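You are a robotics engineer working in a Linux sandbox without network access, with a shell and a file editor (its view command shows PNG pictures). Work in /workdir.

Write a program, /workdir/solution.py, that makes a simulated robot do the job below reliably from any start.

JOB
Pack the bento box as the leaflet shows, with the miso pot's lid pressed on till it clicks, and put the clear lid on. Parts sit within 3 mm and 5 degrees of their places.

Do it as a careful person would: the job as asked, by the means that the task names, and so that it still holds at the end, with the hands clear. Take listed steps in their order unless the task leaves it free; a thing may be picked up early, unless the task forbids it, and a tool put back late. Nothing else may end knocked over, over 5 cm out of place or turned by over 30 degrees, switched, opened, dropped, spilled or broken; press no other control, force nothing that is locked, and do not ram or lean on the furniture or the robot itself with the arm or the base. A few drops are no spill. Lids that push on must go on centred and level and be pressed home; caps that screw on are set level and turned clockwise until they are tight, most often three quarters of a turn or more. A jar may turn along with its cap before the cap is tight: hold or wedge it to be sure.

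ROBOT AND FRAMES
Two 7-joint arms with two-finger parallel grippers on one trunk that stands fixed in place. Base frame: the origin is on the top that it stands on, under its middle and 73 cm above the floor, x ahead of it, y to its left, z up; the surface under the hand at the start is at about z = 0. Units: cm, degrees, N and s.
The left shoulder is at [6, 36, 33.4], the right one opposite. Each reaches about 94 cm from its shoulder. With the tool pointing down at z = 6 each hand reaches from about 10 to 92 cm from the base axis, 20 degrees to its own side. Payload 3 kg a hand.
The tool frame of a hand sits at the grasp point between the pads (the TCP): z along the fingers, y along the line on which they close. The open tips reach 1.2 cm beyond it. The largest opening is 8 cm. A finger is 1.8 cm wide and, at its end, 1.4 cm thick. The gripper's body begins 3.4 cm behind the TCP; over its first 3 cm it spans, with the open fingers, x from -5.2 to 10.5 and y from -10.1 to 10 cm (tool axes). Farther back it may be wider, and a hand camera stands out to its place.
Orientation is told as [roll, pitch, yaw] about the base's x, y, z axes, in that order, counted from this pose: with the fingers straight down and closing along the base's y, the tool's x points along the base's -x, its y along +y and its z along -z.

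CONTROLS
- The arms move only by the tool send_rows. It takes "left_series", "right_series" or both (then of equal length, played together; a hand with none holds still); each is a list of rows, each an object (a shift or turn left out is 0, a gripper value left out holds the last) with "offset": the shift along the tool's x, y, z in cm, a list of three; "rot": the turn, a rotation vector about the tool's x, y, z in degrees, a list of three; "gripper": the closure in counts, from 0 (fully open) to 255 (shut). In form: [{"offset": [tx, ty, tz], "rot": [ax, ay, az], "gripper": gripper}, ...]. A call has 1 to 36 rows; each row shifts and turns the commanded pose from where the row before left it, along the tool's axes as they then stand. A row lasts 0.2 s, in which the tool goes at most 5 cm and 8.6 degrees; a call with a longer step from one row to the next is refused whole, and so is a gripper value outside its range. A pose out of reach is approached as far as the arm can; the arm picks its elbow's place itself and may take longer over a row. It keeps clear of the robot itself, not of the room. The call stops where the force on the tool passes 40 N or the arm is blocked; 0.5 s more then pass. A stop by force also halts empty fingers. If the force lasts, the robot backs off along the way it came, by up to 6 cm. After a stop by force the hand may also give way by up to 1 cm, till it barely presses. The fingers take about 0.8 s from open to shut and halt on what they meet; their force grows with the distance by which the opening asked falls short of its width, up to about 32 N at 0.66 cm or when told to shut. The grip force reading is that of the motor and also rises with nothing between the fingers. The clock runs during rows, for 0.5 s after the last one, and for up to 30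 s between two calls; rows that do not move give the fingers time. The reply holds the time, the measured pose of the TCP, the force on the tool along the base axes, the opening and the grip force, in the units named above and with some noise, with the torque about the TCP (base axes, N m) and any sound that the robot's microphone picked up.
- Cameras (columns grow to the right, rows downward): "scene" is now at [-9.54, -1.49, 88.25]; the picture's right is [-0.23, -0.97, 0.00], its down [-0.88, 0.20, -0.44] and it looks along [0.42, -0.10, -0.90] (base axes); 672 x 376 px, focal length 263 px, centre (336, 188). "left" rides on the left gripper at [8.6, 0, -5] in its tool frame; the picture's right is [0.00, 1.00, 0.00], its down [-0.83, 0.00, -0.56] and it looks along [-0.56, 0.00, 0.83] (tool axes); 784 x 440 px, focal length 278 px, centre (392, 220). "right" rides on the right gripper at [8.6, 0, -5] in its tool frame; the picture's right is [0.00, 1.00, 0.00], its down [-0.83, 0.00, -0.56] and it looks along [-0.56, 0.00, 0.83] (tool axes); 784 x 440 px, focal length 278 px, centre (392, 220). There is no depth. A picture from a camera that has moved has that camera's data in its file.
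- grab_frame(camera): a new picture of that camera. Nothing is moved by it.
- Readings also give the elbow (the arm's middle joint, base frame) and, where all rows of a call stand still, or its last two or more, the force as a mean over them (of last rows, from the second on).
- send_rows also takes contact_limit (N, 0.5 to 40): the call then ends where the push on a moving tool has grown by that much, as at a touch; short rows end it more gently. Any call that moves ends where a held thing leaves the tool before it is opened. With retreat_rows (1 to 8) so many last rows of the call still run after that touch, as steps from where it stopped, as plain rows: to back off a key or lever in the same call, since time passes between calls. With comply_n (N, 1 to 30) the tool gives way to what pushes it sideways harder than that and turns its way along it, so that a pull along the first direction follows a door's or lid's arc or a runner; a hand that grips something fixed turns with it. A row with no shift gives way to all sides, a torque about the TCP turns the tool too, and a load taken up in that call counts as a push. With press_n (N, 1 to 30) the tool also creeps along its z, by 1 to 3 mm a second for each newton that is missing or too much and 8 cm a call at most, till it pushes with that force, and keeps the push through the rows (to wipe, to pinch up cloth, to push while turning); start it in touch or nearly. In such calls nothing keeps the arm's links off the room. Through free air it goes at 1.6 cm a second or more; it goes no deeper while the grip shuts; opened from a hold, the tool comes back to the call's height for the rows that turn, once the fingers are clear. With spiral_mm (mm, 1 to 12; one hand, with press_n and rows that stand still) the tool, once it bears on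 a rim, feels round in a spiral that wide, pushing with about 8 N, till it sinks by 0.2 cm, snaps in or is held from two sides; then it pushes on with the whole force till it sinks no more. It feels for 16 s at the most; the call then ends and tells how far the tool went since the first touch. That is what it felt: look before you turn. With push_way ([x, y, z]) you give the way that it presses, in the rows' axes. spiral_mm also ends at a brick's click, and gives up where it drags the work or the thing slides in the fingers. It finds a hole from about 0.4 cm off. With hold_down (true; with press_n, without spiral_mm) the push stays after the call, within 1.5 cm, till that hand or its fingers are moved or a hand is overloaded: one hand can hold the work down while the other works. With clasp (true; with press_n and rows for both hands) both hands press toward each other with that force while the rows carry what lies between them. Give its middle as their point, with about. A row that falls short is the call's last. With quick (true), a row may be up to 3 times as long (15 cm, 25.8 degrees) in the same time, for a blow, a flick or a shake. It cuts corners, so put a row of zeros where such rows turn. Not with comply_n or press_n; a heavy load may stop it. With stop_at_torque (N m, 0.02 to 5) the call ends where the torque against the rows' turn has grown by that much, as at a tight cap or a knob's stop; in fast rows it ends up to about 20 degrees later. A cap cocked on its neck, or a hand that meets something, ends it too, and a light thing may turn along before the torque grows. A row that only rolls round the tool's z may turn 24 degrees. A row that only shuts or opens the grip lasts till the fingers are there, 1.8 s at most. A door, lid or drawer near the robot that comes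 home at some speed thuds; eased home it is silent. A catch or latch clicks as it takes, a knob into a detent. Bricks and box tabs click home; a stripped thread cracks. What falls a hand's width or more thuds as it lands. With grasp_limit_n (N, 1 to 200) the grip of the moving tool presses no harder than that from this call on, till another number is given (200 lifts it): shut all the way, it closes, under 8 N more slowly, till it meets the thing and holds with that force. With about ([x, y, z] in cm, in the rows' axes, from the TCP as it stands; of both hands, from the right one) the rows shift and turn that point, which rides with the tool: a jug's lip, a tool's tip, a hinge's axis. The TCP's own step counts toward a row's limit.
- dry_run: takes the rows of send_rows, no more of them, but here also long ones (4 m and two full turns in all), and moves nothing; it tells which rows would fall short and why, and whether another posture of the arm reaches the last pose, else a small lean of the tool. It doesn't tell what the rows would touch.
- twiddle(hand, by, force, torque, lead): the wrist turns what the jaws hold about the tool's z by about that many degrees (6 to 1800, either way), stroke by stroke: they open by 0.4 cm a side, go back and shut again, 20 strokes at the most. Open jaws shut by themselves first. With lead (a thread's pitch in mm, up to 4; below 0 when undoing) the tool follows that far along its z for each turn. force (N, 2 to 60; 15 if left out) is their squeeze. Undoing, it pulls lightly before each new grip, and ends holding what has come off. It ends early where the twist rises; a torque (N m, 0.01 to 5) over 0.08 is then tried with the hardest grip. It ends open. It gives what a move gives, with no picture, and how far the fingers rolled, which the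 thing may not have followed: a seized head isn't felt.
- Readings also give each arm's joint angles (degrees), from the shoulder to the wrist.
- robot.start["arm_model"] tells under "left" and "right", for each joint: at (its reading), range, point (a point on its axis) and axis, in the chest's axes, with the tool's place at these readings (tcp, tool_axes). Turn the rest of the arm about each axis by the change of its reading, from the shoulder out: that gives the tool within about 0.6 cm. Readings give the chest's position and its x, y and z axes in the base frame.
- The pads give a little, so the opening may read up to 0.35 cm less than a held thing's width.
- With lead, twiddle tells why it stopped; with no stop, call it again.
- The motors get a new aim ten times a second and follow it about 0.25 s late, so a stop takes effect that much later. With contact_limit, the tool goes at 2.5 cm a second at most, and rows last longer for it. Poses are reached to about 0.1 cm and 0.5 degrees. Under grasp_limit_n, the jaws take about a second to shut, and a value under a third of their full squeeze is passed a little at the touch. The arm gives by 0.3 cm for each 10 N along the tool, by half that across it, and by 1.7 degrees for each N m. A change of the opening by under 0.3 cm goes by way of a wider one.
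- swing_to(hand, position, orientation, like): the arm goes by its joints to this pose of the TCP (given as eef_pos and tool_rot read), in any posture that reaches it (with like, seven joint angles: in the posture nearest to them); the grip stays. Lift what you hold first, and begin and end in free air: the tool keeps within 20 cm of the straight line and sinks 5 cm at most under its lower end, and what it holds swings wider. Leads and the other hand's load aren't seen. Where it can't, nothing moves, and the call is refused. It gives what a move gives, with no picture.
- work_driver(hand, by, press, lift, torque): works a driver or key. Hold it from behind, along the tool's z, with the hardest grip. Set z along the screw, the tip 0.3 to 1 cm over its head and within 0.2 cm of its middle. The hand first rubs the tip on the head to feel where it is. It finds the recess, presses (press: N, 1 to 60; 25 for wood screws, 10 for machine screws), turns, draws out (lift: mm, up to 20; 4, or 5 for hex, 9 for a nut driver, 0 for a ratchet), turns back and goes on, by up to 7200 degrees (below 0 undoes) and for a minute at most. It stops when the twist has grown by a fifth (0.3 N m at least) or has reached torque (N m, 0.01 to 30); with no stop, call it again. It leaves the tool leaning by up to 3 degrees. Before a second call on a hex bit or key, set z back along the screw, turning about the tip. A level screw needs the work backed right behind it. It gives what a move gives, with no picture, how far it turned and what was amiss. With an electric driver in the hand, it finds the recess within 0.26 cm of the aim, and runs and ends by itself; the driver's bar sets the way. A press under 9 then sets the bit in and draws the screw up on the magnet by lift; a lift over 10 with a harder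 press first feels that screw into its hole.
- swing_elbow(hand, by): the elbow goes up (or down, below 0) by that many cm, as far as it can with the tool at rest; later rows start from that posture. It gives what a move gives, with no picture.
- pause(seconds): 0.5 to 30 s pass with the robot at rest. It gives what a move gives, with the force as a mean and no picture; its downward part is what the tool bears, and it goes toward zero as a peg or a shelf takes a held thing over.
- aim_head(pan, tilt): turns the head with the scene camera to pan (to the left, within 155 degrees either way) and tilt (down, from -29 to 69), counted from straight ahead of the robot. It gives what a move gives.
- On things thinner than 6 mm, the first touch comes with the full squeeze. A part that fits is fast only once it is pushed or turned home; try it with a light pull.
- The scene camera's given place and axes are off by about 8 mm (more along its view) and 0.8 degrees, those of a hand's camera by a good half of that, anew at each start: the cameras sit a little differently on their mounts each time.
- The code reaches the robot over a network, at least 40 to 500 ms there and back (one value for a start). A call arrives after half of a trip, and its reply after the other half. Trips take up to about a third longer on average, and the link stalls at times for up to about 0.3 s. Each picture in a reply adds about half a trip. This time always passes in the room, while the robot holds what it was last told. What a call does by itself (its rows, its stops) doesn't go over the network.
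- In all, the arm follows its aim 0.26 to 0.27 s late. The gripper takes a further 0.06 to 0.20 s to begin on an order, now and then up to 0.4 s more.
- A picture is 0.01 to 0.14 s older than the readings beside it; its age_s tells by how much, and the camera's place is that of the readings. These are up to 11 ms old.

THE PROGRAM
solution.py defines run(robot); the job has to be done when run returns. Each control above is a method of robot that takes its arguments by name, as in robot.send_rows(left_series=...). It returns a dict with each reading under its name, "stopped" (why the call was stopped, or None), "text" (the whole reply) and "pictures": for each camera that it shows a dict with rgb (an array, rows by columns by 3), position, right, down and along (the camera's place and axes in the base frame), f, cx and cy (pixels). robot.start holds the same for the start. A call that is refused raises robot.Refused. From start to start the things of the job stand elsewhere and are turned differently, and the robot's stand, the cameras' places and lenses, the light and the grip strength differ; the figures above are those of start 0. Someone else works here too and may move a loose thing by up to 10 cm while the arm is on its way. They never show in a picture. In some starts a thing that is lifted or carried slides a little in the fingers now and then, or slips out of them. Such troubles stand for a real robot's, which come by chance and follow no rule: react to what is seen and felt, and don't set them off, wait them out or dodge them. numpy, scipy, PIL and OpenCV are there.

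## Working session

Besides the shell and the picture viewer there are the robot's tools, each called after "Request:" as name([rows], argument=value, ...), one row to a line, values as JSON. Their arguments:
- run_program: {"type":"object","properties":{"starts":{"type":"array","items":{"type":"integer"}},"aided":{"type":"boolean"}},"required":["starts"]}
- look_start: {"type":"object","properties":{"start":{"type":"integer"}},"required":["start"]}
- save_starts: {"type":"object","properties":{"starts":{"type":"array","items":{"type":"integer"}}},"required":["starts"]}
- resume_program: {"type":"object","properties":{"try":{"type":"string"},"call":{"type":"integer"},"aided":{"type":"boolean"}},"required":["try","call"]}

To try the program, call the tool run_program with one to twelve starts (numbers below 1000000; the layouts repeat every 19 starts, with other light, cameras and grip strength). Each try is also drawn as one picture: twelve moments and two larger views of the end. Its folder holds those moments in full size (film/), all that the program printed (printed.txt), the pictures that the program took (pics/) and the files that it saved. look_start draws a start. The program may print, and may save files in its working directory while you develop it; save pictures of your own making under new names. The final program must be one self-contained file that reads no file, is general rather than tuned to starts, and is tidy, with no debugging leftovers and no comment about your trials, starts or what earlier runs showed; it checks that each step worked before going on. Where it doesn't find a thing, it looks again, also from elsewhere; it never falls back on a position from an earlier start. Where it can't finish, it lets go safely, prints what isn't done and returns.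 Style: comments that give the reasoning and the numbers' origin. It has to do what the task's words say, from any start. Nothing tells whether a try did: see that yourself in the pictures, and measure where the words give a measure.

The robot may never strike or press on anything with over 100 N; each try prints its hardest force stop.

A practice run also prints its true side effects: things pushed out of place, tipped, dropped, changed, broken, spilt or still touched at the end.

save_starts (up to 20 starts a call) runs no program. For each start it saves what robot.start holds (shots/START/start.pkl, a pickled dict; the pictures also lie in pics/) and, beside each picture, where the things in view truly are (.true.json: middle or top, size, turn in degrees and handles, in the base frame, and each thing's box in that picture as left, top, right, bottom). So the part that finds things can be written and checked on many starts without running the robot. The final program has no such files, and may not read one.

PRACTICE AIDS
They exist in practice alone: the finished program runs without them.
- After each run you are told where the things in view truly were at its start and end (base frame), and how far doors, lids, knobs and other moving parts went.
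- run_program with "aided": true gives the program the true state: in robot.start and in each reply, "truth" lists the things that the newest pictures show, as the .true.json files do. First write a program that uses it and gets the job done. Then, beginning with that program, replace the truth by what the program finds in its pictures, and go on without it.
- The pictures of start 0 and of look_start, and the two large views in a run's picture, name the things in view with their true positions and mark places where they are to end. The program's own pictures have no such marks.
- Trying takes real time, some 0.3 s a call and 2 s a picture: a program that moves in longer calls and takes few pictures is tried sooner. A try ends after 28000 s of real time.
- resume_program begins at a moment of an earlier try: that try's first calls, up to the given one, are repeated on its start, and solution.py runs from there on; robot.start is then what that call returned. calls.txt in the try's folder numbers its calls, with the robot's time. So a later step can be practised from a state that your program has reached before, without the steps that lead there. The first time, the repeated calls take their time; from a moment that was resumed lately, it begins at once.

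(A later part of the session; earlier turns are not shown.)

```bash
cd /workdir; cat src/00_head.py src/10_arm.py
```

```text
"""Packs the bento box as its leaflet shows. Units: cm, degrees, N."""
import warnings
from collections import namedtuple
from dataclasses import dataclass
from itertools import islice, product

import cv2
import numpy as np
from scipy.ndimage import gaussian_filter1d, minimum_filter1d
from scipy.optimize import least_squares
from scipy.spatial.distance import cdist
from scipy.spatial.transform import Rotation

# The angles of a thing that stands on end are ambiguous, but any of them will do.
warnings.filterwarnings('ignore', 'Gimbal lock')

# An upright thing's pose is [x, y, height of its foot, yaw]. That of a tumbled thing or of a
# tool is [x, y, z, yaw, pitch, roll]; a tool's pitch is a lean about the line on which it closes.


@dataclass(frozen=True)
class Part:
    name: str
    size: tuple          # along its own x, y and z; the fingers close along y
    period: int          # turn after which it is the same again; 0 for a round thing
    bite: float = 0.0    # how far the finger tips go down past its top
    force: float = 8.0   # squeeze: food is soft, the cups are thin
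    drop: float = 0.0    # height from which it is let go in the box

    @property
    def large(self):
        return self.size[0] > 10


@dataclass(eq=False)
class Thing:
    part: Part
    pose: np.ndarray
    place: np.ndarray = None   # in the box's frame, once it has been packed
    home: np.ndarray = None    # where it last stood before it was lifted
    fallen: bool = False       # whether it has ever fallen, or fallen over

    @property
    def tumbled(self):
        return len(self.pose) == 6

    @property
    def middle(self):
        return middle_of(self.part, self.pose)

    def seen_at(self, pose):
        """Takes a new pose; of the turns that look alike upright, the one nearest to the old."""
        if len(pose) == 4:
            period = self.part.period
            pose[3] = self.pose[3] + (wrap(pose[3] - self.pose[3], period) if period else 0)
        self.pose = pose


# The fingers flare out 1.9 cm above their tips and would wedge against the box's wall,
# so the wide pieces are held by their top and let go a little above the floor.
BOX = Part('bento box', (24.4, 18.4, 4.8), 180)
LONG_DIVIDER = Part('long divider', (23.4, 0.4, 3.8), 180, 1.7, 200)
SHORT_DIVIDER = Part('short divider', (17.4, 0.4, 3.8), 180, 1.7, 200)
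RICE = Part('rice roll', (3.0, 5.0, 3.0), 180, 0.9, 8, 0.25)
OMELETTE = Part('omelette slice', (3.2, 4.8, 2.4), 180, 0.75, 8, 0.45)
GREEN_CUP = Part('green side cup', (4.75, 4.75, 2.1), 0, 0.55, 5, 0.5)
ORANGE_CUP = Part('orange side cup', (4.75, 4.75, 2.1), 0, 0.55, 5, 0.5)
MEATBALL = Part('meatball', (3.1, 3.1, 2.8), 0, 1.55, 3)
TOMATO = Part('cherry tomato', (2.9, 2.9, 2.6), 0, 1.45, 6)
SUSHI = Part('sushi roll', (3.1, 3.1, 2.6), 360, 1.6, 6, 0.15)
POT = Part('miso pot', (2.8, 2.8, 2.6), 0, 1.6, 8, 0.15)
POT_LID = Part('pot lid', (3.1, 3.1, 1.1), 0, 0.8, 200)
CLEAR_LID = Part('bento lid', (25.4, 19.4, 3.3), 180, 1.3, 200)
SHEET = Part('leaflet', (42.0, 0.0, 26.2), 180)   # its pose is that of its lower edge

FLOOR = 0.5        # the box's floor above the table
RIM = 4.8          # and its rim
CUP_RIM = 2.6      # a side cup's rim, in the box
RACK = 1.0         # the dividers' foot in their rack
BOARD = 0.8        # the chopping board's top above the table
COVERED = 3.8      # the clear lid's foot when it is home on the box
LEAN = 0.577       # the leaflet leans back by 30 degrees: this much for each cm of height

DIVIDERS = (LONG_DIVIDER, SHORT_DIVIDER)
CUPS = (GREEN_CUP, ORANGE_CUP)
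BALLS = (TOMATO, MEATBALL)
# What sits in or on another part, and how far above that part's foot.
SEATS = {MEATBALL: (ORANGE_CUP, 0.4), TOMATO: (GREEN_CUP, 0.4), POT_LID: (POT, 2.0)}

# The leaflet's steps in their order, each with its place as measured on the
# leaflet's plan: from the box's middle to the right, away from the reader, up, turn.
LEAFLET = [
    (LONG_DIVIDER, (0, 0, FLOOR, 0)),
    (SHORT_DIVIDER, (0, 0, FLOOR, 90)),
    (RICE, (-9.6, 4.5, FLOOR, 0)),
    (RICE, (-6.0, 4.5, FLOOR, 0)),
    (RICE, (-2.4, 4.5, FLOOR, 0)),
    (OMELETTE, (-8.3, -4.5, FLOOR, 0)),
    (OMELETTE, (-3.7, -4.5, FLOOR, 0)),
    (ORANGE_CUP, (8.7, 4.5, FLOOR, 0)),
    (GREEN_CUP, (3.3, 4.5, FLOOR, 0)),
    (MEATBALL, (8.7, 4.5, FLOOR + 0.4, 0)),
    (TOMATO, (3.3, 4.5, FLOOR + 0.4, 0)),
    (SUSHI, (2.4, -4.5, FLOOR, 0)),
    (SUSHI, (6.0, -4.5, FLOOR, 0)),
    (POT, (9.6, -4.5, FLOOR, 0)),
    (POT_LID, (9.6, -4.5, FLOOR + 2.0, 0)),
    (CLEAR_LID, (0, 0, COVERED, 0)),
]


class Trouble(Exception):
    """A step that could not be done."""


def wrap(angle, period=360):
    return (angle + period / 2) % period - period / 2


def heading(yaw):
    return np.array([np.cos(np.radians(yaw)), np.sin(np.radians(yaw))])


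def bearing(vector):
    return np.degrees(np.arctan2(vector[1], vector[0]))


def apart(a, b):
    """Distance between two places, seen from above."""
    return float(np.hypot(a[0] - b[0], a[1] - b[1]))


def attitude(pose):
    return Rotation.from_euler('ZYX', np.append(pose[3:], [0, 0])[:3], degrees=True)


def placed(pose, points):
    """Points of a thing's own frame, in the base frame."""
    return np.asarray(points, float) @ attitude(pose).as_matrix().T + pose[:3]


def frame(pose):
    """A pose as a 4 x 4 matrix. A tool's frame is then that of an upright thing in its grip."""
    return np.block([[attitude(pose).as_matrix(), np.c_[pose[:3]]], [0, 0, 0, 1]])


def pose_of(matrix):
    return np.append(matrix[:3, 3], Rotation.from_matrix(matrix[:3, :3]).as_euler('ZYX', degrees=True))


def tilt(pose):
    return np.degrees(np.arccos(np.clip(frame(pose)[2, 2], -1, 1)))


def middle_of(part, pose):
    return placed(pose, [0, 0, part.size[2] / 2])


def compose(pose, inner):
    """The pose of what sits at `inner` in the frame of a thing at `pose`."""
    if len(pose) == 6:
        return pose_of(frame(pose) @ frame(inner))
    return np.r_[placed(pose, inner[:3]), pose[3] + inner[3], inner[4:]]


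def relative(pose, other):
    """The pose `other` in the frame of a thing at `pose`."""
    if len(pose) == 6:
        return pose_of(np.linalg.inv(frame(pose)) @ frame(other))
    c, s = heading(pose[3])
    x, y, z = other[:3] - pose[:3]
    return np.r_[c * x + s * y, c * y - s * x, z, other[3] - pose[3], other[4:]]

# ------------------------------------------------------------------ the arms

SHOULDERS = {'left': np.array([6.0, 36.0, 33.4]), 'right': np.array([6.0, -36.0, 33.4])}
UPPER_ARM, FOREARM = 32.66, 39.28   # from joint to joint, by the arm's model
CAMERA_MOUNT = np.array([8.62, 0.0, -5.05])
CAMERA_DOWN = 34.2   # the pitch at which a hand's camera looks straight down
TIP = 1.2            # the finger tips beyond the TCP
FARTHEST = 66.0      # x that the wrist's top may reach: the wall behind the leaflet is at 75
TRAVEL = 8.5         # TCP height at which the finger tips clear the box's rim by 2.5 cm


def tool_axes(yaw, pitch, roll=0.0):
    turn = Rotation.from_euler('xyz', [roll, pitch, yaw], degrees=True)
    return turn.as_matrix() @ np.diag([-1.0, 1.0, -1.0])


def tool_for_camera(x, y, z, yaw, pitch):
    """The tool's pose that puts its camera at x, y, z."""
    return np.r_[np.array([x, y, z]) - tool_axes(yaw, pitch) @ CAMERA_MOUNT, yaw, pitch, 0]


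def raised(tool, z):
    return np.r_[tool[:2], z, tool[3:]]


def swung(tool, pivot, turn):
    """The tool's pose after a turn (a rotation vector in the base's axes) about a point."""
    rotation = Rotation.from_rotvec(turn, degrees=True)
    axes = rotation.as_matrix() @ tool_axes(*tool[3:]) @ tool_axes(0, 0)
    roll, pitch, yaw = Rotation.from_matrix(axes).as_euler('xyz', degrees=True)
    return np.r_[pivot + rotation.apply(tool[:3] - pivot), tool[3] + wrap(yaw - tool[3]), pitch, roll]


def bend(wrist):
    """The upper arm's lean forward and the elbow's inner angle, for a wrist this far from the shoulder."""
    span = np.clip(np.linalg.norm(wrist), 10, 70)
    at_shoulder, at_elbow = (np.degrees(np.arccos((UPPER_ARM**2 + side**2 - opposite**2) / (2 * UPPER_ARM * side)))
                             for side, opposite in ((span, FOREARM), (FOREARM, span)))
    return bearing([wrist[2], np.hypot(*wrist[:2])]) - at_shoulder, at_elbow


def hand_blocks(opening):
    """The hand as blocks (lowest and highest corner) in the tool's frame, for y >= 0.

    The first three are the body, the electronics and the camera; the others make
    a finger, which is 1.4 thick and from 1.9 above its tip flares by 0.7 for each cm.
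    """
    blocks = [[[-2.7, -1, -12], [2.7, 10.1, -3.4]],
              [[-5.7, -1, -12], [-2.7, 3.5, -5.2]],
              [[2.7, -1, -12], [11.0, 2.4, -5.7]]]
    for flare in (0, 0.15, 0.3, 0.45, 0.6, 0.75, 0.9, 1.2):
        lowest = TIP - (1.85 + flare / 0.7 if flare else 0)
        blocks.append([[-0.9, opening / 2, -3.4], [0.9, opening / 2 + 1.38 + flare, lowest]])
    return np.array(blocks)


# Points along the lower edges of the hand's body; with them, the finger tips and the wrist.
BODY = np.array([[x, side * high[1], high[2]] for low, high in hand_blocks(0)[:3]
                 for x in (low[0], high[0]) for side in np.linspace(-1, 1, 5)])
HAND = np.vstack([BODY, [-0.9, 0, TIP], [0.9, 0, TIP],
                  *([*5.5 * heading(turn), z] for turn in range(0, 360, 45) for z in (-12, -21, -31))])


class Arm:
    """One arm. Rows are steps from the commanded pose, so that pose is tracked here."""

    def __init__(self, robot, side):
        self.robot, self.side = robot, side
        self.sign = 1 if side == 'right' else -1
        self.shoulder = SHOULDERS[side]
        self.other_shoulder = SHOULDERS['left' if side == 'right' else 'right']
        self.aim = np.zeros(6)
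        self.holding = False
        self.gripped = 0.0    # the opening at which the fingers last came to rest on something
        self.clicks = 0
        self.leaflet = None   # its pose, once it has been seen
        self._read(robot.start)
        self._adopt()

    def _read(self, reply):
        def reading(name):
            return reply[f'{self.side}_{name}']
        roll, pitch, yaw = reading('tool_rot')
        self.at = np.r_[reading('eef_pos'), self.aim[3] + wrap(yaw - self.aim[3]), pitch, roll]
        self.opening = reading('opening')
        self.joints = reading('joint angles')
        self.elbow_out = self.sign * (self.shoulder[1] - reading('elbow')[1])
        text = reply.get('text', '')
        self.text = text  # DEV
        self.force = np.array(reply.get(f'{self.side}_mean force', reading('wrist_force')))  # DEV
        self.torque = np.array(reading('torque'))  # DEV
        self.clicks += any(line.startswith('heard') and ('snap' in line or 'click' in line)
                           for line in text.splitlines())
        if 'left the tool' in text or self.opening < max(0.45 * self.gripped, 0.15):
            self.holding = False

    def _adopt(self):
        """After a stop, or a pose out of reach, the robot goes on from where it is."""
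        self.aim = self.at.copy()

    def _rows(self, way, step, turn):
        """Rows through the poses of `way`, each with the pose that it ends at."""
        rows, last, axes = [], self.aim, tool_axes(*self.aim[3:])
        for goal in way:
            start = last
            count = max(np.linalg.norm(goal[:3] - start[:3]) / step,
                        np.linalg.norm(goal[3:] - start[3:]) / turn, 1)
            for pose in np.linspace(start, goal, int(np.ceil(count)) + 1)[1:]:
                new_axes = tool_axes(*pose[3:])
                rot = Rotation.from_matrix(axes.T @ new_axes).as_rotvec(degrees=True)
                row = {'offset': (axes.T @ (pose[:3] - last[:3])).tolist(), 'rot': rot.tolist()}
                rows.append((row, pose))
                last, axes = pose, new_axes
        return rows

    def _send(self, rows, **options):
        reply = self.robot.send_rows(**{f'{self.side}_series': rows}, **options)
        self._read(reply)
        return reply['stopped']

    def move(self, *way, step=4.0, opening=None, **options):
        """Goes through the poses in straight lines. Tells whether it got to the last."""
        rows = self._rows([np.asarray(pose, float) for pose in way], step, turn=6.5)
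        if opening is not None:
            # The fingers are empty; under a grasp limit they would close too slowly.
            rows[0][0]['gripper'], options['grasp_limit_n'] = self._counts(opening), 200
        for first in range(0, len(rows), 36):
            batch = rows[first:first + 36]
            self.aim = batch[-1][1]
            stopped = self._send([row for row, _ in batch], **options)
            if (stopped or np.linalg.norm(self.at[:3] - self.aim[:3]) > 0.6
                    or np.abs(self.at[3:] - self.aim[3:]).max() > 3):
                self._adopt()
                return False
        return True

    def feel_to(self, goal, limit=3.0, step=0.5):
        """Goes slowly to `goal`, unless it touches something with `limit` first."""
        return self.move(self.aim + goal - self.at, step=step, contact_limit=limit)

    def trim(self, goal, within=0.06, level=0.12):
        """Takes out what is read to be left of the way to `goal`. Tells whether it moved freely.

        The joints stick and slip by about 1 mm, so a full correction would overshoot.
        """
        for _ in range(5 if level > 0.1 else 8):
            error = goal - self.at
            if np.hypot(*error[:2]) < within and abs(error[2]) < level and abs(error[3]) < 5 * within:
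                break
            if not self.move(self.aim + 0.65 * error, contact_limit=3):
                return False
        return True

    def drag(self, shift, force):
        """Moves by `shift` while pressing down; the first rows let the push build up."""
        self.move(*[self.aim] * 3, self.aim + shift, step=0.1, press_n=force)
        self._adopt()

    @staticmethod
    def _counts(opening):
        return int(round(255 * (1 - min(max(opening, 0), 8) / 8)))

    def open_to(self, opening):
        self.holding = False
        if self._send([{'gripper': self._counts(opening)}]):
            self._adopt()

    def shut(self, force):
        if self._send([{'gripper': 255}], grasp_limit_n=force):
            self._adopt()
        self.gripped = self.opening

    def rest(self, seconds=0.5):
        self._read(self.robot.pause(seconds=seconds))

    def azimuth(self, place):
        return bearing(place[:2] - self.shoulder[:2])

    def yaw_for(self, place, yaw):
        """`yaw` plus the whole turns that the last joint needs (its range: -209 to 119)."""
        middle = self.azimuth(place) + self.sign * 45
        return middle + wrap(yaw - middle)

    def wrist(self, tool):
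        """The wrist, from the shoulder: by the arm's model 20.7 behind the TCP and 8.8 beside the tool's axis."""
        along = tool_axes(*tool[3:])[:, 2]
        flange = tool[:3] - 20.7 * along - self.shoulder
        outward = np.append(flange[:2], 0)
        outward -= (outward @ along) * along
        return flange - 8.8 * outward / np.linalg.norm(outward)

    def reach(self, tool):
        """How far (cm) a pose lies within what the arm reaches with its elbow up.

        The wrist can be from 21.1 to 71.9 away from the shoulder. With the hand high and near,
        the elbow goes back, and so outward; more than 5 cm of that could meet a side wall.
        """
        wrist = self.wrist(tool)
        span, back = np.linalg.norm(wrist), -UPPER_ARM * heading(bend(wrist)[0])[1]
        return min(span - 21.3, 70.5 - span, 5 - max(back, 0) * self.sign * heading(bearing(wrist))[1])

    def room(self, tool):
        """How much farther ahead a pose could lie, before the back wall or the leaflet is too near."""
        axes = tool_axes(*tool[3:])
        room = FARTHEST - tool[0] + 31 * axes[0, 2]
        if self.leaflet is None:
            return room
        x, y, z = attitude(self.leaflet).inv().apply(HAND @ axes.T + tool[:3] - self.leaflet[:3]).T
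        facing = (np.abs(x) < SHEET.size[0] / 2 + 1.5) & (z < SHEET.size[2] + 1.5)
        return (LEAN * z - y - 0.8)[facing].min(initial=room)

    def ease(self, tool):
        """Like `reach`, with the room ahead and the last joint's range counted in."""
        return min(self.reach(tool), 3 * self.room(tool) + 0.1,
                   (150 - abs(tool[3] - self.azimuth(tool) - self.sign * 45)) / 10)

    def base_gap(self, tool):
        """How far the hand's body is from the axis of the other arm's base; it needs about 10 cm."""
        points = BODY @ tool_axes(*tool[3:]).T + tool[:3]
        return np.hypot(*(points[:, :2] - self.other_shoulder[:2]).T).min()

    def eased(self, tool):
        """A pose shifted till it is in easy reach, and clear of what is ahead and of the other arm's base."""
        tool = tool + [min(self.room(tool), 0), 0, 0, 0, 0, 0]
        for _ in range(40):
            if self.reach(tool) < 1.5:
                tool[:2] += heading(self.azimuth(tool)) * (1 if apart(tool, self.shoulder) < 50 else -1)
            elif self.base_gap(tool) < 12:
                tool[:2] += heading(bearing(tool[:2] - self.other_shoulder[:2]))
            else:
                break
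        return tool + [min(self.room(tool), 0), 0, 0, 0, 0, 0]

    def can_follow(self, *way):
        """Asks the robot whether all of this way is in reach and clear of itself."""
        rows = [row for row, _ in self._rows(way, step=25.0, turn=60.0)]
        return 'fall short' not in self.robot.dry_run(**{f'{self.side}_series': rows})['text']

    def route(self, start, goal, height=TRAVEL):
        """A way from one pose to another: up, across and down.

        It bends round the arm's own shoulder, which the tool can't come near. Near the
        other arm's base it goes straight in and out, and turns only from 25 cm off,
        where even the clear lid's corners pass.
        """
        height = max(height, min(start[2], goal[2]))
        rise, arrive = (raised(pose, max(height, pose[2])) for pose in (start, goal))
        leave, come = rise.copy(), arrive.copy()
        for pose in (leave, come):
            away = pose[:2] - self.other_shoulder[:2]
            pose[:2] += heading(bearing(away)) * max(25 - np.hypot(*away), 0)
        across = np.linspace(leave, come, int(max(apart(leave, come) / 12, abs(come[3] - leave[3]) / 20)) + 2)
        nearest = min(apart(leave, self.shoulder), apart(come, self.shoulder), 40)
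        for pose in across[1:-1]:
            pose[:2] += heading(self.azimuth(pose)) * max(nearest - apart(pose, self.shoulder), 0)
            pose[:] = self.eased(pose)
        way, last = [], start
        for pose in [rise, *across, arrive, goal]:
            if np.abs(pose - last).max() > 0.02:
                way.append(pose)
                last = pose
        return way or [goal]

    def travel(self, goal, height=TRAVEL, **options):
        if self.elbow_out > 4:
            self.lift_elbow()
        return self.move(*self.route(self.aim, np.asarray(goal, float), height), **options)

    def rise(self):
        """Goes straight up, to the height for travel and by 3 cm at least."""
        return self.move(raised(self.aim, max(TRAVEL, self.aim[2] + 3)), step=1.5)

    def swing(self, pose):
        """Goes by the joints to an upright pose, with the elbow in the upright plane through it.

        The hand has to be empty. The joints' zeros are offset by 14.6 and 206.8 degrees.
        """
        azimuth, (upper, elbow) = self.azimuth(pose), bend(self.wrist(pose))
        upper, elbow = upper - 14.6, 206.8 - elbow
        like = [self.sign * azimuth, upper, 0, elbow, 0, 180 - upper - elbow, self.sign * (azimuth - pose[3])]
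        # The way may sink by 5 cm. Stretched out, the arm may have to draw in before it can rise.
        if self.aim[2] < 15 and not self.move(raised(self.aim, 16)):
            drawn = self.aim - np.r_[10 * heading(self.azimuth(self.aim)), 0, 0, 0, 0]
            self.move(drawn, raised(drawn, 16))
        try:
            self._read(self.robot.swing_to(hand=self.side, position=pose[:3].tolist(),
                                           orientation=[0, 0, float(wrap(pose[3]))],
                                           like=[float(angle) for angle in like]))
        except self.robot.Refused:
            return False
        self.at[3] = pose[3] + wrap(self.at[3] - pose[3])
        self.aim = pose if np.abs(self.at - pose).max() < 1 else self.at.copy()
        return self.aim is pose

    def lift_elbow(self, sunk=12):
        """From move to move the arm lets its elbow sink aside, where it is awkward and could meet a wall."""
        if abs(self.joints[2]) < sunk:
            return
        if self.holding:
            self._read(self.robot.swing_elbow(hand=self.side, by=30))
        else:
            radius = np.clip(apart(self.aim, self.shoulder), 40, 62)
            place = self.shoulder[:2] + radius * heading(self.azimuth(self.aim))
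            self.swing(self.eased(np.r_[place, 22, self.yaw_for(place, self.aim[3]), 0, 0]))

    def park(self):
        """Waits on its own side of the table, so high that the other arm passes below."""
        spot = np.r_[(50.0, -37, 58) if self.side == 'right' else (42.0, 46, 42), 0, 0, 0]
        if np.abs(self.aim - spot).max() > 1 and not self.swing(spot):
            self.lift_elbow(0)
            if not (self.swing(spot) or self.travel(spot, height=16)):
                raise Trouble(f'the {self.side} arm does not get out of the way')
```

```bash
cd /workdir; sed -n 1,480p src/30_job.py
```

```text
# ------------------------------------------------------------------ gripping

# tool: the tool's pose; width: of the thing between the fingers; opening: before
# closing; flaw: what speaks against it, on the scale of `Packer.effort`.
Grip = namedtuple('Grip', 'arm tool width opening flaw', defaults=[0.0])
HOVER = 4.6   # the last look is taken from this far above a grip
MEETING = np.array([39.0, 3.0, 20.0])   # where a divider changes hands: well within both arms' reach


def clearance(tool, opening, obstacles, width=np.inf):
    """Least distance (0.5 at most) between the hand and the obstacles' points, or the board's level.

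    With the width of a thing to grip, the way of the closing fingers counts too.
    """
    axes, blocks = tool_axes(*tool[3:]), hand_blocks(opening)
    blocks[3:, 0, 1] = min(opening, width + 0.4) / 2
    lowest = tool[2] + np.minimum(blocks[:3, 0] * axes[2], blocks[:3, 1] * axes[2]).sum(1).min()
    x, y, z = axes.T @ obstacles.T - np.c_[tool[:3] @ axes]
    by_fingers = (np.abs(x) < 1.4) & (np.abs(y) < opening / 2 + 3.1) & (z < TIP + 0.5)
    points = np.c_[x, np.abs(y), z][by_fingers | (z < -2.9) & (np.abs(x) < 11.5) & (np.abs(y) < 10.6)]
    beyond = np.maximum(blocks[:, None, 0] - points, points - blocks[:, None, 1])
    gaps = np.linalg.norm(np.maximum(beyond, 0), axis=2) + np.minimum(beyond.max(2), 0)
    return min(gaps.min(initial=0.5), lowest - BOARD)


def wall_points(part, pose, inset=0.0):
    """Points all over a thing's sides."""
    a, b, height = np.array(part.size) - [2 * inset, 2 * inset, 0]
    if part is CLEAR_LID:
        height = 1.3
    if part.period == 180:
        corners = np.array([[a, b], [-a, b], [-a, -b], [a, -b], [a, b]]) / 2
        edge = np.vstack([np.linspace(p, q, int(apart(p, q) / 0.6) + 2)
                          for p, q in zip(corners, corners[1:])])
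    else:
        edge = heading(np.arange(0, 360, 15)).T * a / 2
    return placed(pose, np.vstack([np.c_[edge, np.full(len(edge), z)] for z in np.arange(height, 0, -1.0)]))


def covers(part, pose, point, margin=0.0):
    """Whether a point lies within a thing's outline, seen from above."""
    middle = middle_of(part, pose)
    x, y, z = np.abs(attitude(pose).inv().apply(np.append(point[:2] - middle[:2], 0)))
    a, b, c = np.array(part.size) / 2 + margin
    return z < c and (x < a and y < b if part.period == 180 else np.hypot(x, y) < a)


def lowest_tip(tool, opening):
    return placed(tool, list(product((-0.9, 0.9), (-opening / 2 - 1.4, opening / 2 + 1.4), [-TIP])))[:, 2].min()


def drawn_back(tool, by):
    """The pose `by` cm higher in the plane between the fingers."""
    return np.r_[placed(tool * [1, 1, 1, 1, 0, 1], [0, 0, by]), tool[3:]]


def holds(part):
    """Every way in which fingers can close on a part, in its own frame.

    Each is the hand's turn, roll and lean, the width between the fingers and the point that they meet.
    """
    height = part.size[2]
    if part is CLEAR_LID:
        return [((turn, 0, lean), 1.2, (0, 0, height)) for turn in (0, 180) for lean in (0, 15, 25, 33, 40)]
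    if part in DIVIDERS:
        # One that has to change hands is held 7 cm off its middle, to leave room for the other hand.
        return [((turn, roll, 0), height if roll % 180 else part.size[1], (x, 0, height / 2 + 1.5 * heading(roll)[0]))
                for turn in (0, 180) for roll in (0, 90, 180, 270) for x in ((-7, 7) if roll else (0, -3, 3, -6, 6))]
    turns = [*product(range(0, 360, 90 if part.period == 180 else 15), [0]), (0, 90), (0, -90)]
    return [((turn, roll, lean), height if roll else part.size[turn % 180 == 0], (0, 0, height / 2))
            for turn, roll in turns for lean in range(-180, 180, 5)]


def righting_lean(held):
    """The tool's pose, at the origin, whose lean makes a thing held at `held` as upright as it can."""
    up = frame(held)[:3, 2]
    return np.array([0, 0, 0, 0, np.clip(bearing([up[2], -up[0]]), -35, 55), 0])


def tool_to_put(goal, held, like):
    """The tool's pose, near `like`, that brings a thing held at `held` (in its frame) to `goal`."""
    tool = np.r_[compose(goal, relative(held, np.zeros(4))), like[4:]]
    tool[3] = like[3] + wrap(tool[3] - like[3])
    return tool


# ------------------------------------------------------------------ the table

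# Places from which the hand's camera looks down to search the table; the first
# three take in all of it, the others look past what the fingers may have hidden.
STATIONS = [(38, -5, 40), (40, -33, 34), (31, 20, 34),
            (46, 8, 34), (38, 28, 30), (46, -18, 32), (28, -32, 32), (22, 8, 30), (48, -40, 36)]
# Things that are easily told go first; a doubtful one can't then be taken to lie on them.
SEARCH_ORDER = (CLEAR_LID, POT_LID, GREEN_CUP, ORANGE_CUP, OMELETTE, SUSHI, RICE, POT,
                LONG_DIVIDER, SHORT_DIVIDER, TOMATO, MEATBALL)
SURE = 0.4    # likeness times the outline's support, above which a thing counts as seen


class Table:
    """What is where, as seen by the hands' cameras."""

    def __init__(self, robot):
        self.robot = robot
        self.arms = {side: Arm(robot, side) for side in ('right', 'left')}
        self.mounts, self.colours = {}, {}
        self.arm = None      # the one at work; the other waits out of its way
        self.box = None
        self.things = []

    @property
    def other(self):
        return next(arm for arm in self.arms.values() if arm is not self.arm)

    def look(self, load=3.3):
        arm = self.arm
        picture = self.robot.grab_frame(camera=arm.side)['pictures'][arm.side]
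        view = View(picture, arm.at[:3], self.mounts.get(arm.side, np.zeros(6)), arm.opening, load * arm.holding)
        self.colours[arm.side] = table_colour(view, self.colours.get(arm.side))
        if self.colours[arm.side] is None:
            raise Trouble('the table is not to be seen')
        view.balance(self.colours[arm.side])
        return view

    def look_from(self, x, y, z, yaw=0.0, pitch=CAMERA_DOWN):
        """Looks with the camera there, or as near to that as the arm gets with ease."""
        arm = self.arm
        tool = tool_for_camera(x, y, z, yaw, pitch)
        tool[3] = arm.yaw_for(tool, yaw)
        tool, opening = arm.eased(tool), None if arm.holding else 8
        if not arm.travel(tool, opening=opening):
            arm.lift_elbow(0)
            arm.travel(tool, opening=opening)
        return self.look()

    def look_down_on(self, place, z, pitch=24.0):
        """Looks straight down on a place, with as little turning of the hand as will do.

        At the usual pitch the place shows well clear of the fingers.
        """
        arm = self.arm
        if arm.holding:
            # A load is kept level, so the camera stands back instead.
            back = (z - RIM) * np.tan(np.radians(25.5 - arm.aim[4]))
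            return self.look_from(*place[:2] - back * heading(arm.aim[3]), z, *arm.aim[3:5])

        def awkwardness(yaw):
            tool = tool_for_camera(*place[:2], z, yaw, pitch)
            return (abs(yaw - arm.aim[3]) + 60 * max(0, 3 - arm.ease(tool))
                    + 60 * max(0, 12 - arm.base_gap(tool)))
        yaws = [arm.aim[3], *arm.sign * np.arange(0.0, 181, 45)]
        return self.look_from(*place[:2], z, min(yaws, key=awkwardness), pitch)

    def look_round(self, place, z):
        """Four pictures of a place: from above, and from 29 degrees to three sides."""
        views = [self.look_down_on(place, z)]
        yaw = self.arm.aim[3]
        for turn, pitch in ((65, 32), (180, 5), (295, 32)):
            views.append(self.look_from(*place[:2] + 0.55 * z * heading(yaw + turn), z, yaw, pitch))
        return views

    def use(self, arm):
        if arm is self.arm:
            return
        for other in self.arms.values():
            if other is not arm:
                other.park()
        self.arm = arm
        if self.box is None:
            # The hand starts above the leaflet, which stands 26 cm high.
            arm.move(raised(arm.aim, max(arm.aim[2], 34)))
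        elif arm.side not in self.mounts:
            self.calibrate()

    def calibrate(self):
        """Finds how the camera really sits on the hand: it may be off by up to 1 cm.

        Shifted views tell the camera's turn, turned views its shift.
        """
        s = self.arm.sign
        for _ in range(3):
            views = [self.look_from(self.box[0] + dx, self.box[1] + dy, *rest) for dx, dy, *rest in (
                (3, 14 * s, 27), (3, -14 * s, 27), (-6, 0, 20, 0, 0),
                (0, -11 * s, 19, 90 * s, 0), (9, 0, 20, 180 * s, 0))]
            mount, box, agreement = calibrate(views, self.box)
            note('calibrated', self.arm.side, mount, box, agreement)  # DEV
            # The box may have been moved between the pictures; one more has to bear them out.
            if agreement > 0.4:
                self.mounts[self.arm.side] = mount
                self.set_box(box)
                self.locate_box()
                if apart(box, self.box) < 0.25:
                    return
            else:
                self.find_box()
        raise Trouble('the box does not keep still enough to set the camera by')

    def packed(self, part):
        return next((thing for thing in self.things if thing.part is part and thing.place is not None), None)

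    def seat(self, part):
        """The packed thing that `part` belongs in or on, if any."""
        return self.packed(SEATS[part][0]) if part in SEATS else None

    def foot_height(self, view, part, pose):
        """What a thing stands on: its seat, the box's floor, the rack, the board or the table."""
        if part in (BOX, CLEAR_LID):
            return 0.0
        seats = CUPS if part in BALLS else SEATS.get(part, ())[:1]
        for thing in self.things:
            if thing.part in seats and not thing.tumbled and apart(thing.pose, pose) < 1.5:
                return thing.pose[2] + SEATS[part][1]
        if covers(BOX, self.box, pose):
            return FLOOR
        if part in DIVIDERS:
            return RACK
        around = view.project(pose[:3] * [1, 1, 0] + ring(*np.add(part.size[:2], 1.6), BOARD))[None]
        board, table = (view.sample(view.paint(paint), around).sum() for paint in ('board', 'table'))
        return BOARD if board > table else 0.0

    @staticmethod
    def measure(view, part, pose):
        """Fits a thing that is near `pose`. Gives its pose, and how sure it is to be there."""
        pose, agreement = fit(view, part, pose, (0, 1, 3) if part.period == 180 else (0, 1))
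        if part is SUSHI:
            turn = filling_turn(view, pose)
            if turn is None:
                return pose, 0.0
            pose[3] += wrap(turn - pose[3])
        return pose, agreement * min(likeness(view, part, pose), 1)

    def candidates(self, view, part, middle, radius):
        """(sureness, pose) of all that looks like `part` near a place, the surest first."""
        level = {BOX: 0, CLEAR_LID: 0, LONG_DIVIDER: RACK, SHORT_DIVIDER: RACK}.get(part, BOARD / 2)
        found = []
        for pose in matches(view, part, middle, radius, level):
            foot = self.foot_height(view, part, pose)
            ray = pose[:3] + [0, 0, part.size[2] * 0.7] - view.position
            pose[:3] += ray * (foot - level) / ray[2]
            pose, sureness = self.measure(view, part, pose)
            found.append((sureness, pose))
        return sorted(found, key=lambda entry: -entry[0])

    def taken(self, part, pose, but=None):
        """Whether this place is known to hold another thing that `part` doesn't stack with."""
        stacks = [{top, seat} for top, (seat, _) in SEATS.items()]
        return any(covers(thing.part, thing.pose, pose, 0.5) or covers(part, pose, thing.middle)
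                   for thing in self.things
                   if thing is not but and not (thing.place is not None and {part, thing.part} in stacks))

    def believable(self, sureness, pose):
        """The box's walls mirror things, so it takes more to believe in one there."""
        return sureness > SURE + 0.15 * covers(BOX, self.box, pose, 1.0)

    def find_box(self):
        for station in STATIONS:
            view = self.look_from(*station)
            for pose in matches(view, BOX, view.position, 22, 0)[:2]:
                # Till the camera is set, the box may seem 1 cm too high or too low.
                pose, agreement = fit(view, BOX, pose, (0, 1, 2, 3), 1.0)
                if agreement * likeness(view, BOX, pose) > 0.65:
                    self.set_box(pose * [1, 1, 0, 1])
                    return
        raise Trouble('the box is not to be found')

    def find_leaflet(self):
        """It stands beyond the box, where a leaning hand could meet it."""
        for shift in (0, 12, -12):
            view = self.look_from(self.box[0] + 8, self.box[1] + shift, 40, 0, 20)
            for pose in matches(view, SHEET, self.box + [26, 0, 0, 0], 16, 0)[:2]:
                pose, agreement = fit(view, SHEET, pose, reach=1.5)
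                note('leaflet', pose, agreement, likeness(view, SHEET, pose))  # DEV
                if agreement * likeness(view, SHEET, pose) > SURE:
                    for arm in self.arms.values():
                        arm.leaflet = pose
                    return
        raise Trouble('the leaflet is not to be found')

    def set_box(self, pose):
        """The box is the same both ways round; its x axis is taken to point to the right."""
        pose[3] = -90 + wrap(pose[3] + 90, 180)
        for thing in self.things:
            if covers(BOX, self.box, thing.middle):
                thing.pose = compose(pose, relative(self.box, thing.pose))
        self.box = pose

    def see_box(self, view):
        """Measures the box again. Tells whether the picture showed it well."""
        pose, sureness = fit(view, BOX, self.box, reach=0.5)
        if sureness < 0.55:
            for sureness, pose in self.candidates(view, BOX, self.box, 13)[:1]:
                sureness -= 0.1
        note('   box', pose - self.box, sureness, DEV.error(BOX, pose))  # DEV
        if sureness >= 0.55:
            self.set_box(pose)
        return sureness >= 0.55

    def locate_box(self):
        """Measures the box with all of its rim in view, looking again if it has moved."""
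        low = 31 if self.arm.holding else 26
        for z in (low, low + 9, low + 2):
            before = self.box
            if (self.see_box(self.look_down_on(self.box, z, CAMERA_DOWN))
                    and apart(before, self.box) < 2 and z < low + 9):
                return
        self.find_box()

    def box_still(self, view):
        """Whether a close, slanting picture (good to 0.2 cm) shows the box where it was."""
        pose, agreement = fit(view, BOX, self.box, reach=0.5, strict=False)
        note('   box still?', pose - self.box, agreement, DEV.error(BOX, self.box))  # DEV
        return agreement > 0.45 and apart(pose, self.box) < 0.3 and abs(pose[3] - self.box[3]) < 1.3

    def survey(self):
        """Finds all that is still to be packed, looking from one station after another."""
        wanted = [part for part, _ in LEAFLET]
        self.things = [thing for thing in self.things if thing.place is not None]
        for thing in self.things:
            wanted.remove(thing.part)
        views = [self.look_from(*station) for station in STATIONS[:2]]
        for station in STATIONS[2:]:
            views.append(self.look_from(*station))
            for part in SEARCH_ORDER:
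                found = [entry for view in views if part in wanted
                         for entry in self.candidates(view, part, view.position, 0.75 * view.position[2])]
                for sureness, pose in sorted(found, key=lambda entry: -entry[0]):
                    if part in wanted and not self.taken(part, pose) and self.believable(sureness, pose):
                        self.things.append(Thing(part, pose))
                        wanted.remove(part)
                        note('found', part.name, pose, sureness, DEV.error(part, pose))  # DEV
            if not wanted:
                return
            views = []
        raise Trouble('not found: ' + ', '.join(part.name for part in wanted))

    def seek(self, view, thing, near, radius):
        """(sureness, pose) of the best match for an upright thing near a place that is not another thing."""
        return next((entry for entry in self.candidates(view, thing.part, near, radius)
                     if not self.taken(thing.part, entry[1], thing)), (0.0, thing.pose))

    def see(self, view, thing, radius=13.0):
        """Measures a thing again, where it was or else near by. Tells whether it was seen."""
        part = thing.part
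        pose, sureness = self.measure(view, part, thing.pose)
        if sureness < SURE + 0.15:
            other = self.seek(view, thing, thing.pose, radius)
            if other[0] > sureness + 0.1:
                sureness, pose = other
        note('   see', part.name, pose, '%.2f' % sureness, DEV.error(part, pose))  # DEV
        if sureness > SURE:
            thing.seen_at(pose)
        return sureness > SURE

    def see_divider(self, thing):
        """Measures the loose dividers near this one. Tells whether it was seen.

        With an end hidden, one passes for the other; so each has to show both its ends.
        """
        around = thing.pose
        for back, z in ((3.5, 24), (7.0, 27), (0.5, 22)):
            view = self.look_from(around[0] - back, around[1], z, wrap(around[3] + 90, 180), 14)
            for divider in self.things:
                if divider.part in DIVIDERS and divider.place is None and not divider.tumbled:
                    poses = (between_ends(view, divider.part, pose)
                             for sureness, pose in self.candidates(view, divider.part, around, 13) if sureness > SURE)
                    pose = next((pose for pose in poses if pose is not None), None)
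                    note('   ends', divider.part.name, None if pose is None else DEV.error(divider.part, pose))  # DEV
                    if pose is not None:
                        divider.seen_at(pose)
            if thing.pose is not around:
                return True
        return False

    def inspect(self, thing):
        """Measures the box, then a thing in it (a ball with its cup) from above. Tells whether it was seen."""
        self.locate_box()
        # The lamp may glare in one picture, so the next is taken from a little aside.
        for shift, z in (((0, 0), 18), ((1.5, 1.5), 21), ((-1.5, -1.5), 17), ((0, 0), 24)):
            view = self.look_down_on(thing.pose[:2] + shift, z)
            if self.see(view, thing, 2.0):
                cup = self.seat(thing.part) if thing.part in BALLS else None
                group = [thing, cup] if cup and self.see(view, cup, 2.0) else [thing]
                # The rim in the same picture cancels the arm's error, but the part
                # of it that shows from so near is too small to be trusted far.
                rim, agreement = fit(view, BOX, self.box, reach=0.2)
                note('   rim', rim - self.box, agreement)  # DEV
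                if agreement > 0.3 and apart(rim, self.box) < 0.2 and abs(rim[3] - self.box[3]) < 0.6:
                    for each in group:
                        each.pose = compose(self.box, relative(rim, each.pose))
                return True
        return False

    def clues(self, views, thing):
        known = [Thing(BOX, self.box), Thing(SHEET, self.arm.leaflet), *self.things]
        return [Clues(view, thing.part, [other for other in known if other is not thing]) for view in views]

    def examine(self, thing, near):
        """Looks all round a place for a thing that may lie anyhow. Tells whether it is there."""
        part = thing.part
        for radius in (12, 5) if part.large else (6, 3):
            views = self.look_round(near, 32 if part.large else 18)
            # A fall may have pushed the neighbours about.
            for other in self.things:
                if not (other is thing or other.tumbled or other.part.large) and apart(other.pose, near) < 8:
                    self.see(views[0], other, 2.5)
            clues = self.clues(views, thing)
            score, pose = best_pose(clues, part, near, radius)
            aside, near = apart(near, middle_of(part, pose)), middle_of(part, pose)
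            note('   examine', part.name, '%.2f' % score, near, pose[3:], 'tilt %.0f' % tilt(pose), DEV.lying(part, near))  # DEV
            if score < FAINT.get(part, 0.55):
                return False
            if aside < radius / 2:
                break
        expected = frame(thing.pose)[:3, 2]
        thing.seen_at(self.standing(clues, part, pose))
        if part in MARKED and tilt(thing.pose) < 40:
            upright = is_marked(views[0], part, thing.pose) == MARKED[part]
        else:
            # On its side it hides both faces; a wrong guess shows once it has been stood up.
            upright = part not in MARKED or frame(pose)[:3, 2] @ expected > 0
        if not upright:
            thing.pose = rolled(part, thing.pose, 180)
        thing.fallen |= thing.tumbled
        note('   LIES', thing.pose, 'tilt %.0f' % tilt(thing.pose))  # DEV
        return True

    def standing(self, clues, part, pose):
        """The upright pose of a thing, if standing on the ground agrees with the pictures about as well as `pose`."""
        if part in DIVIDERS or tilt(pose) > 32:
            return pose
        level = np.r_[middle_of(part, pose)[:2], 0, pose[3]]
        level[2] = self.foot_height(clues[0].view, part, level)
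        (free, _), (score, refined) = refine(clues, part, pose, 0), refine(clues, part, level, [1, 1, 0, 0, 0, 1])
        # How far one edge would be lifted, and how far the middle; the pictures leave this much in doubt.
        slant, rise = np.radians(tilt(pose)) * max(part.size), middle_of(part, pose)[2] - middle_of(part, level)[2]
        if score < 0.85 * free and (slant > 0.9 or abs(rise) > 0.6):
            return pose
        measured = [self.measure(clue.view, part, refined[:4]) for clue in clues]
        level, sureness = max(measured, key=lambda entry: entry[1])
        return level if sureness > SURE else pose

    def find(self, thing):
        """Looks for a thing that is not where it was: round that place, then all over."""
        part, thing.place = thing.part, None
        note('   FIND', part.name)  # DEV
        # The clear lid may lie on the box, and hide it.
        if part is not CLEAR_LID:
            self.locate_box()
        if thing.fallen and self.examine(thing, thing.middle):
            return
        for station in (None, *STATIONS):
            view = self.look_from(*station) if station else self.look_down_on(thing.middle, 27)
            radius = 0.75 * view.position[2]
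            sureness, pose = self.seek(view, thing, view.position, radius)
            if self.believable(sureness, pose) and not thing.fallen:
                thing.seen_at(pose)
                note('   found', pose, sureness, DEV.error(part, pose))  # DEV
                return
            score, pose = best_pose(self.clues([view], thing), part, view.position, radius)
            note('   search', '%.2f' % score, middle_of(part, pose), DEV.lying(part, pose))  # DEV
            if score > FAINT.get(part, 0.55) and self.examine(thing, middle_of(part, pose)):
                return
        self.survey()

    def obstacles(self, but):
        """Points all over the box, the other things, and the rack (12 x 8 x 2.2) between the dividers' homes."""
        others = [thing for thing in self.things if thing is not but]
        first, second = (thing.pose if thing.home is None else thing.home
                         for thing in self.things if thing.part in DIVIDERS)
        rack = np.r_[(first[:2] + second[:2]) / 2, 0, first[3]]
        return np.vstack([wall_points(BOX, self.box), wall_points(BOX, self.box, 0.4),
                          placed(rack, np.mgrid[-6:6:16j, -4:4:11j, 1.2:2.2:2j].reshape(3, -1).T),
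                          *(wall_points(thing.part, thing.pose) for thing in others),
                          *(surface(thing.part, thing.pose) for thing in others if not thing.part.large)])

    def free_spots(self, thing):
        """Poses on the board or table with room all round, where both hands reach; the nearest first."""
        view = self.look_from(32, 18, 30, self.arm.sign * 45.0)
        xs, ys = np.arange(12, 48, 0.25), np.arange(-30, 40, 0.25)
        spots = []
        for paint, z in (('board', BOARD), ('table', 0.0)):
```

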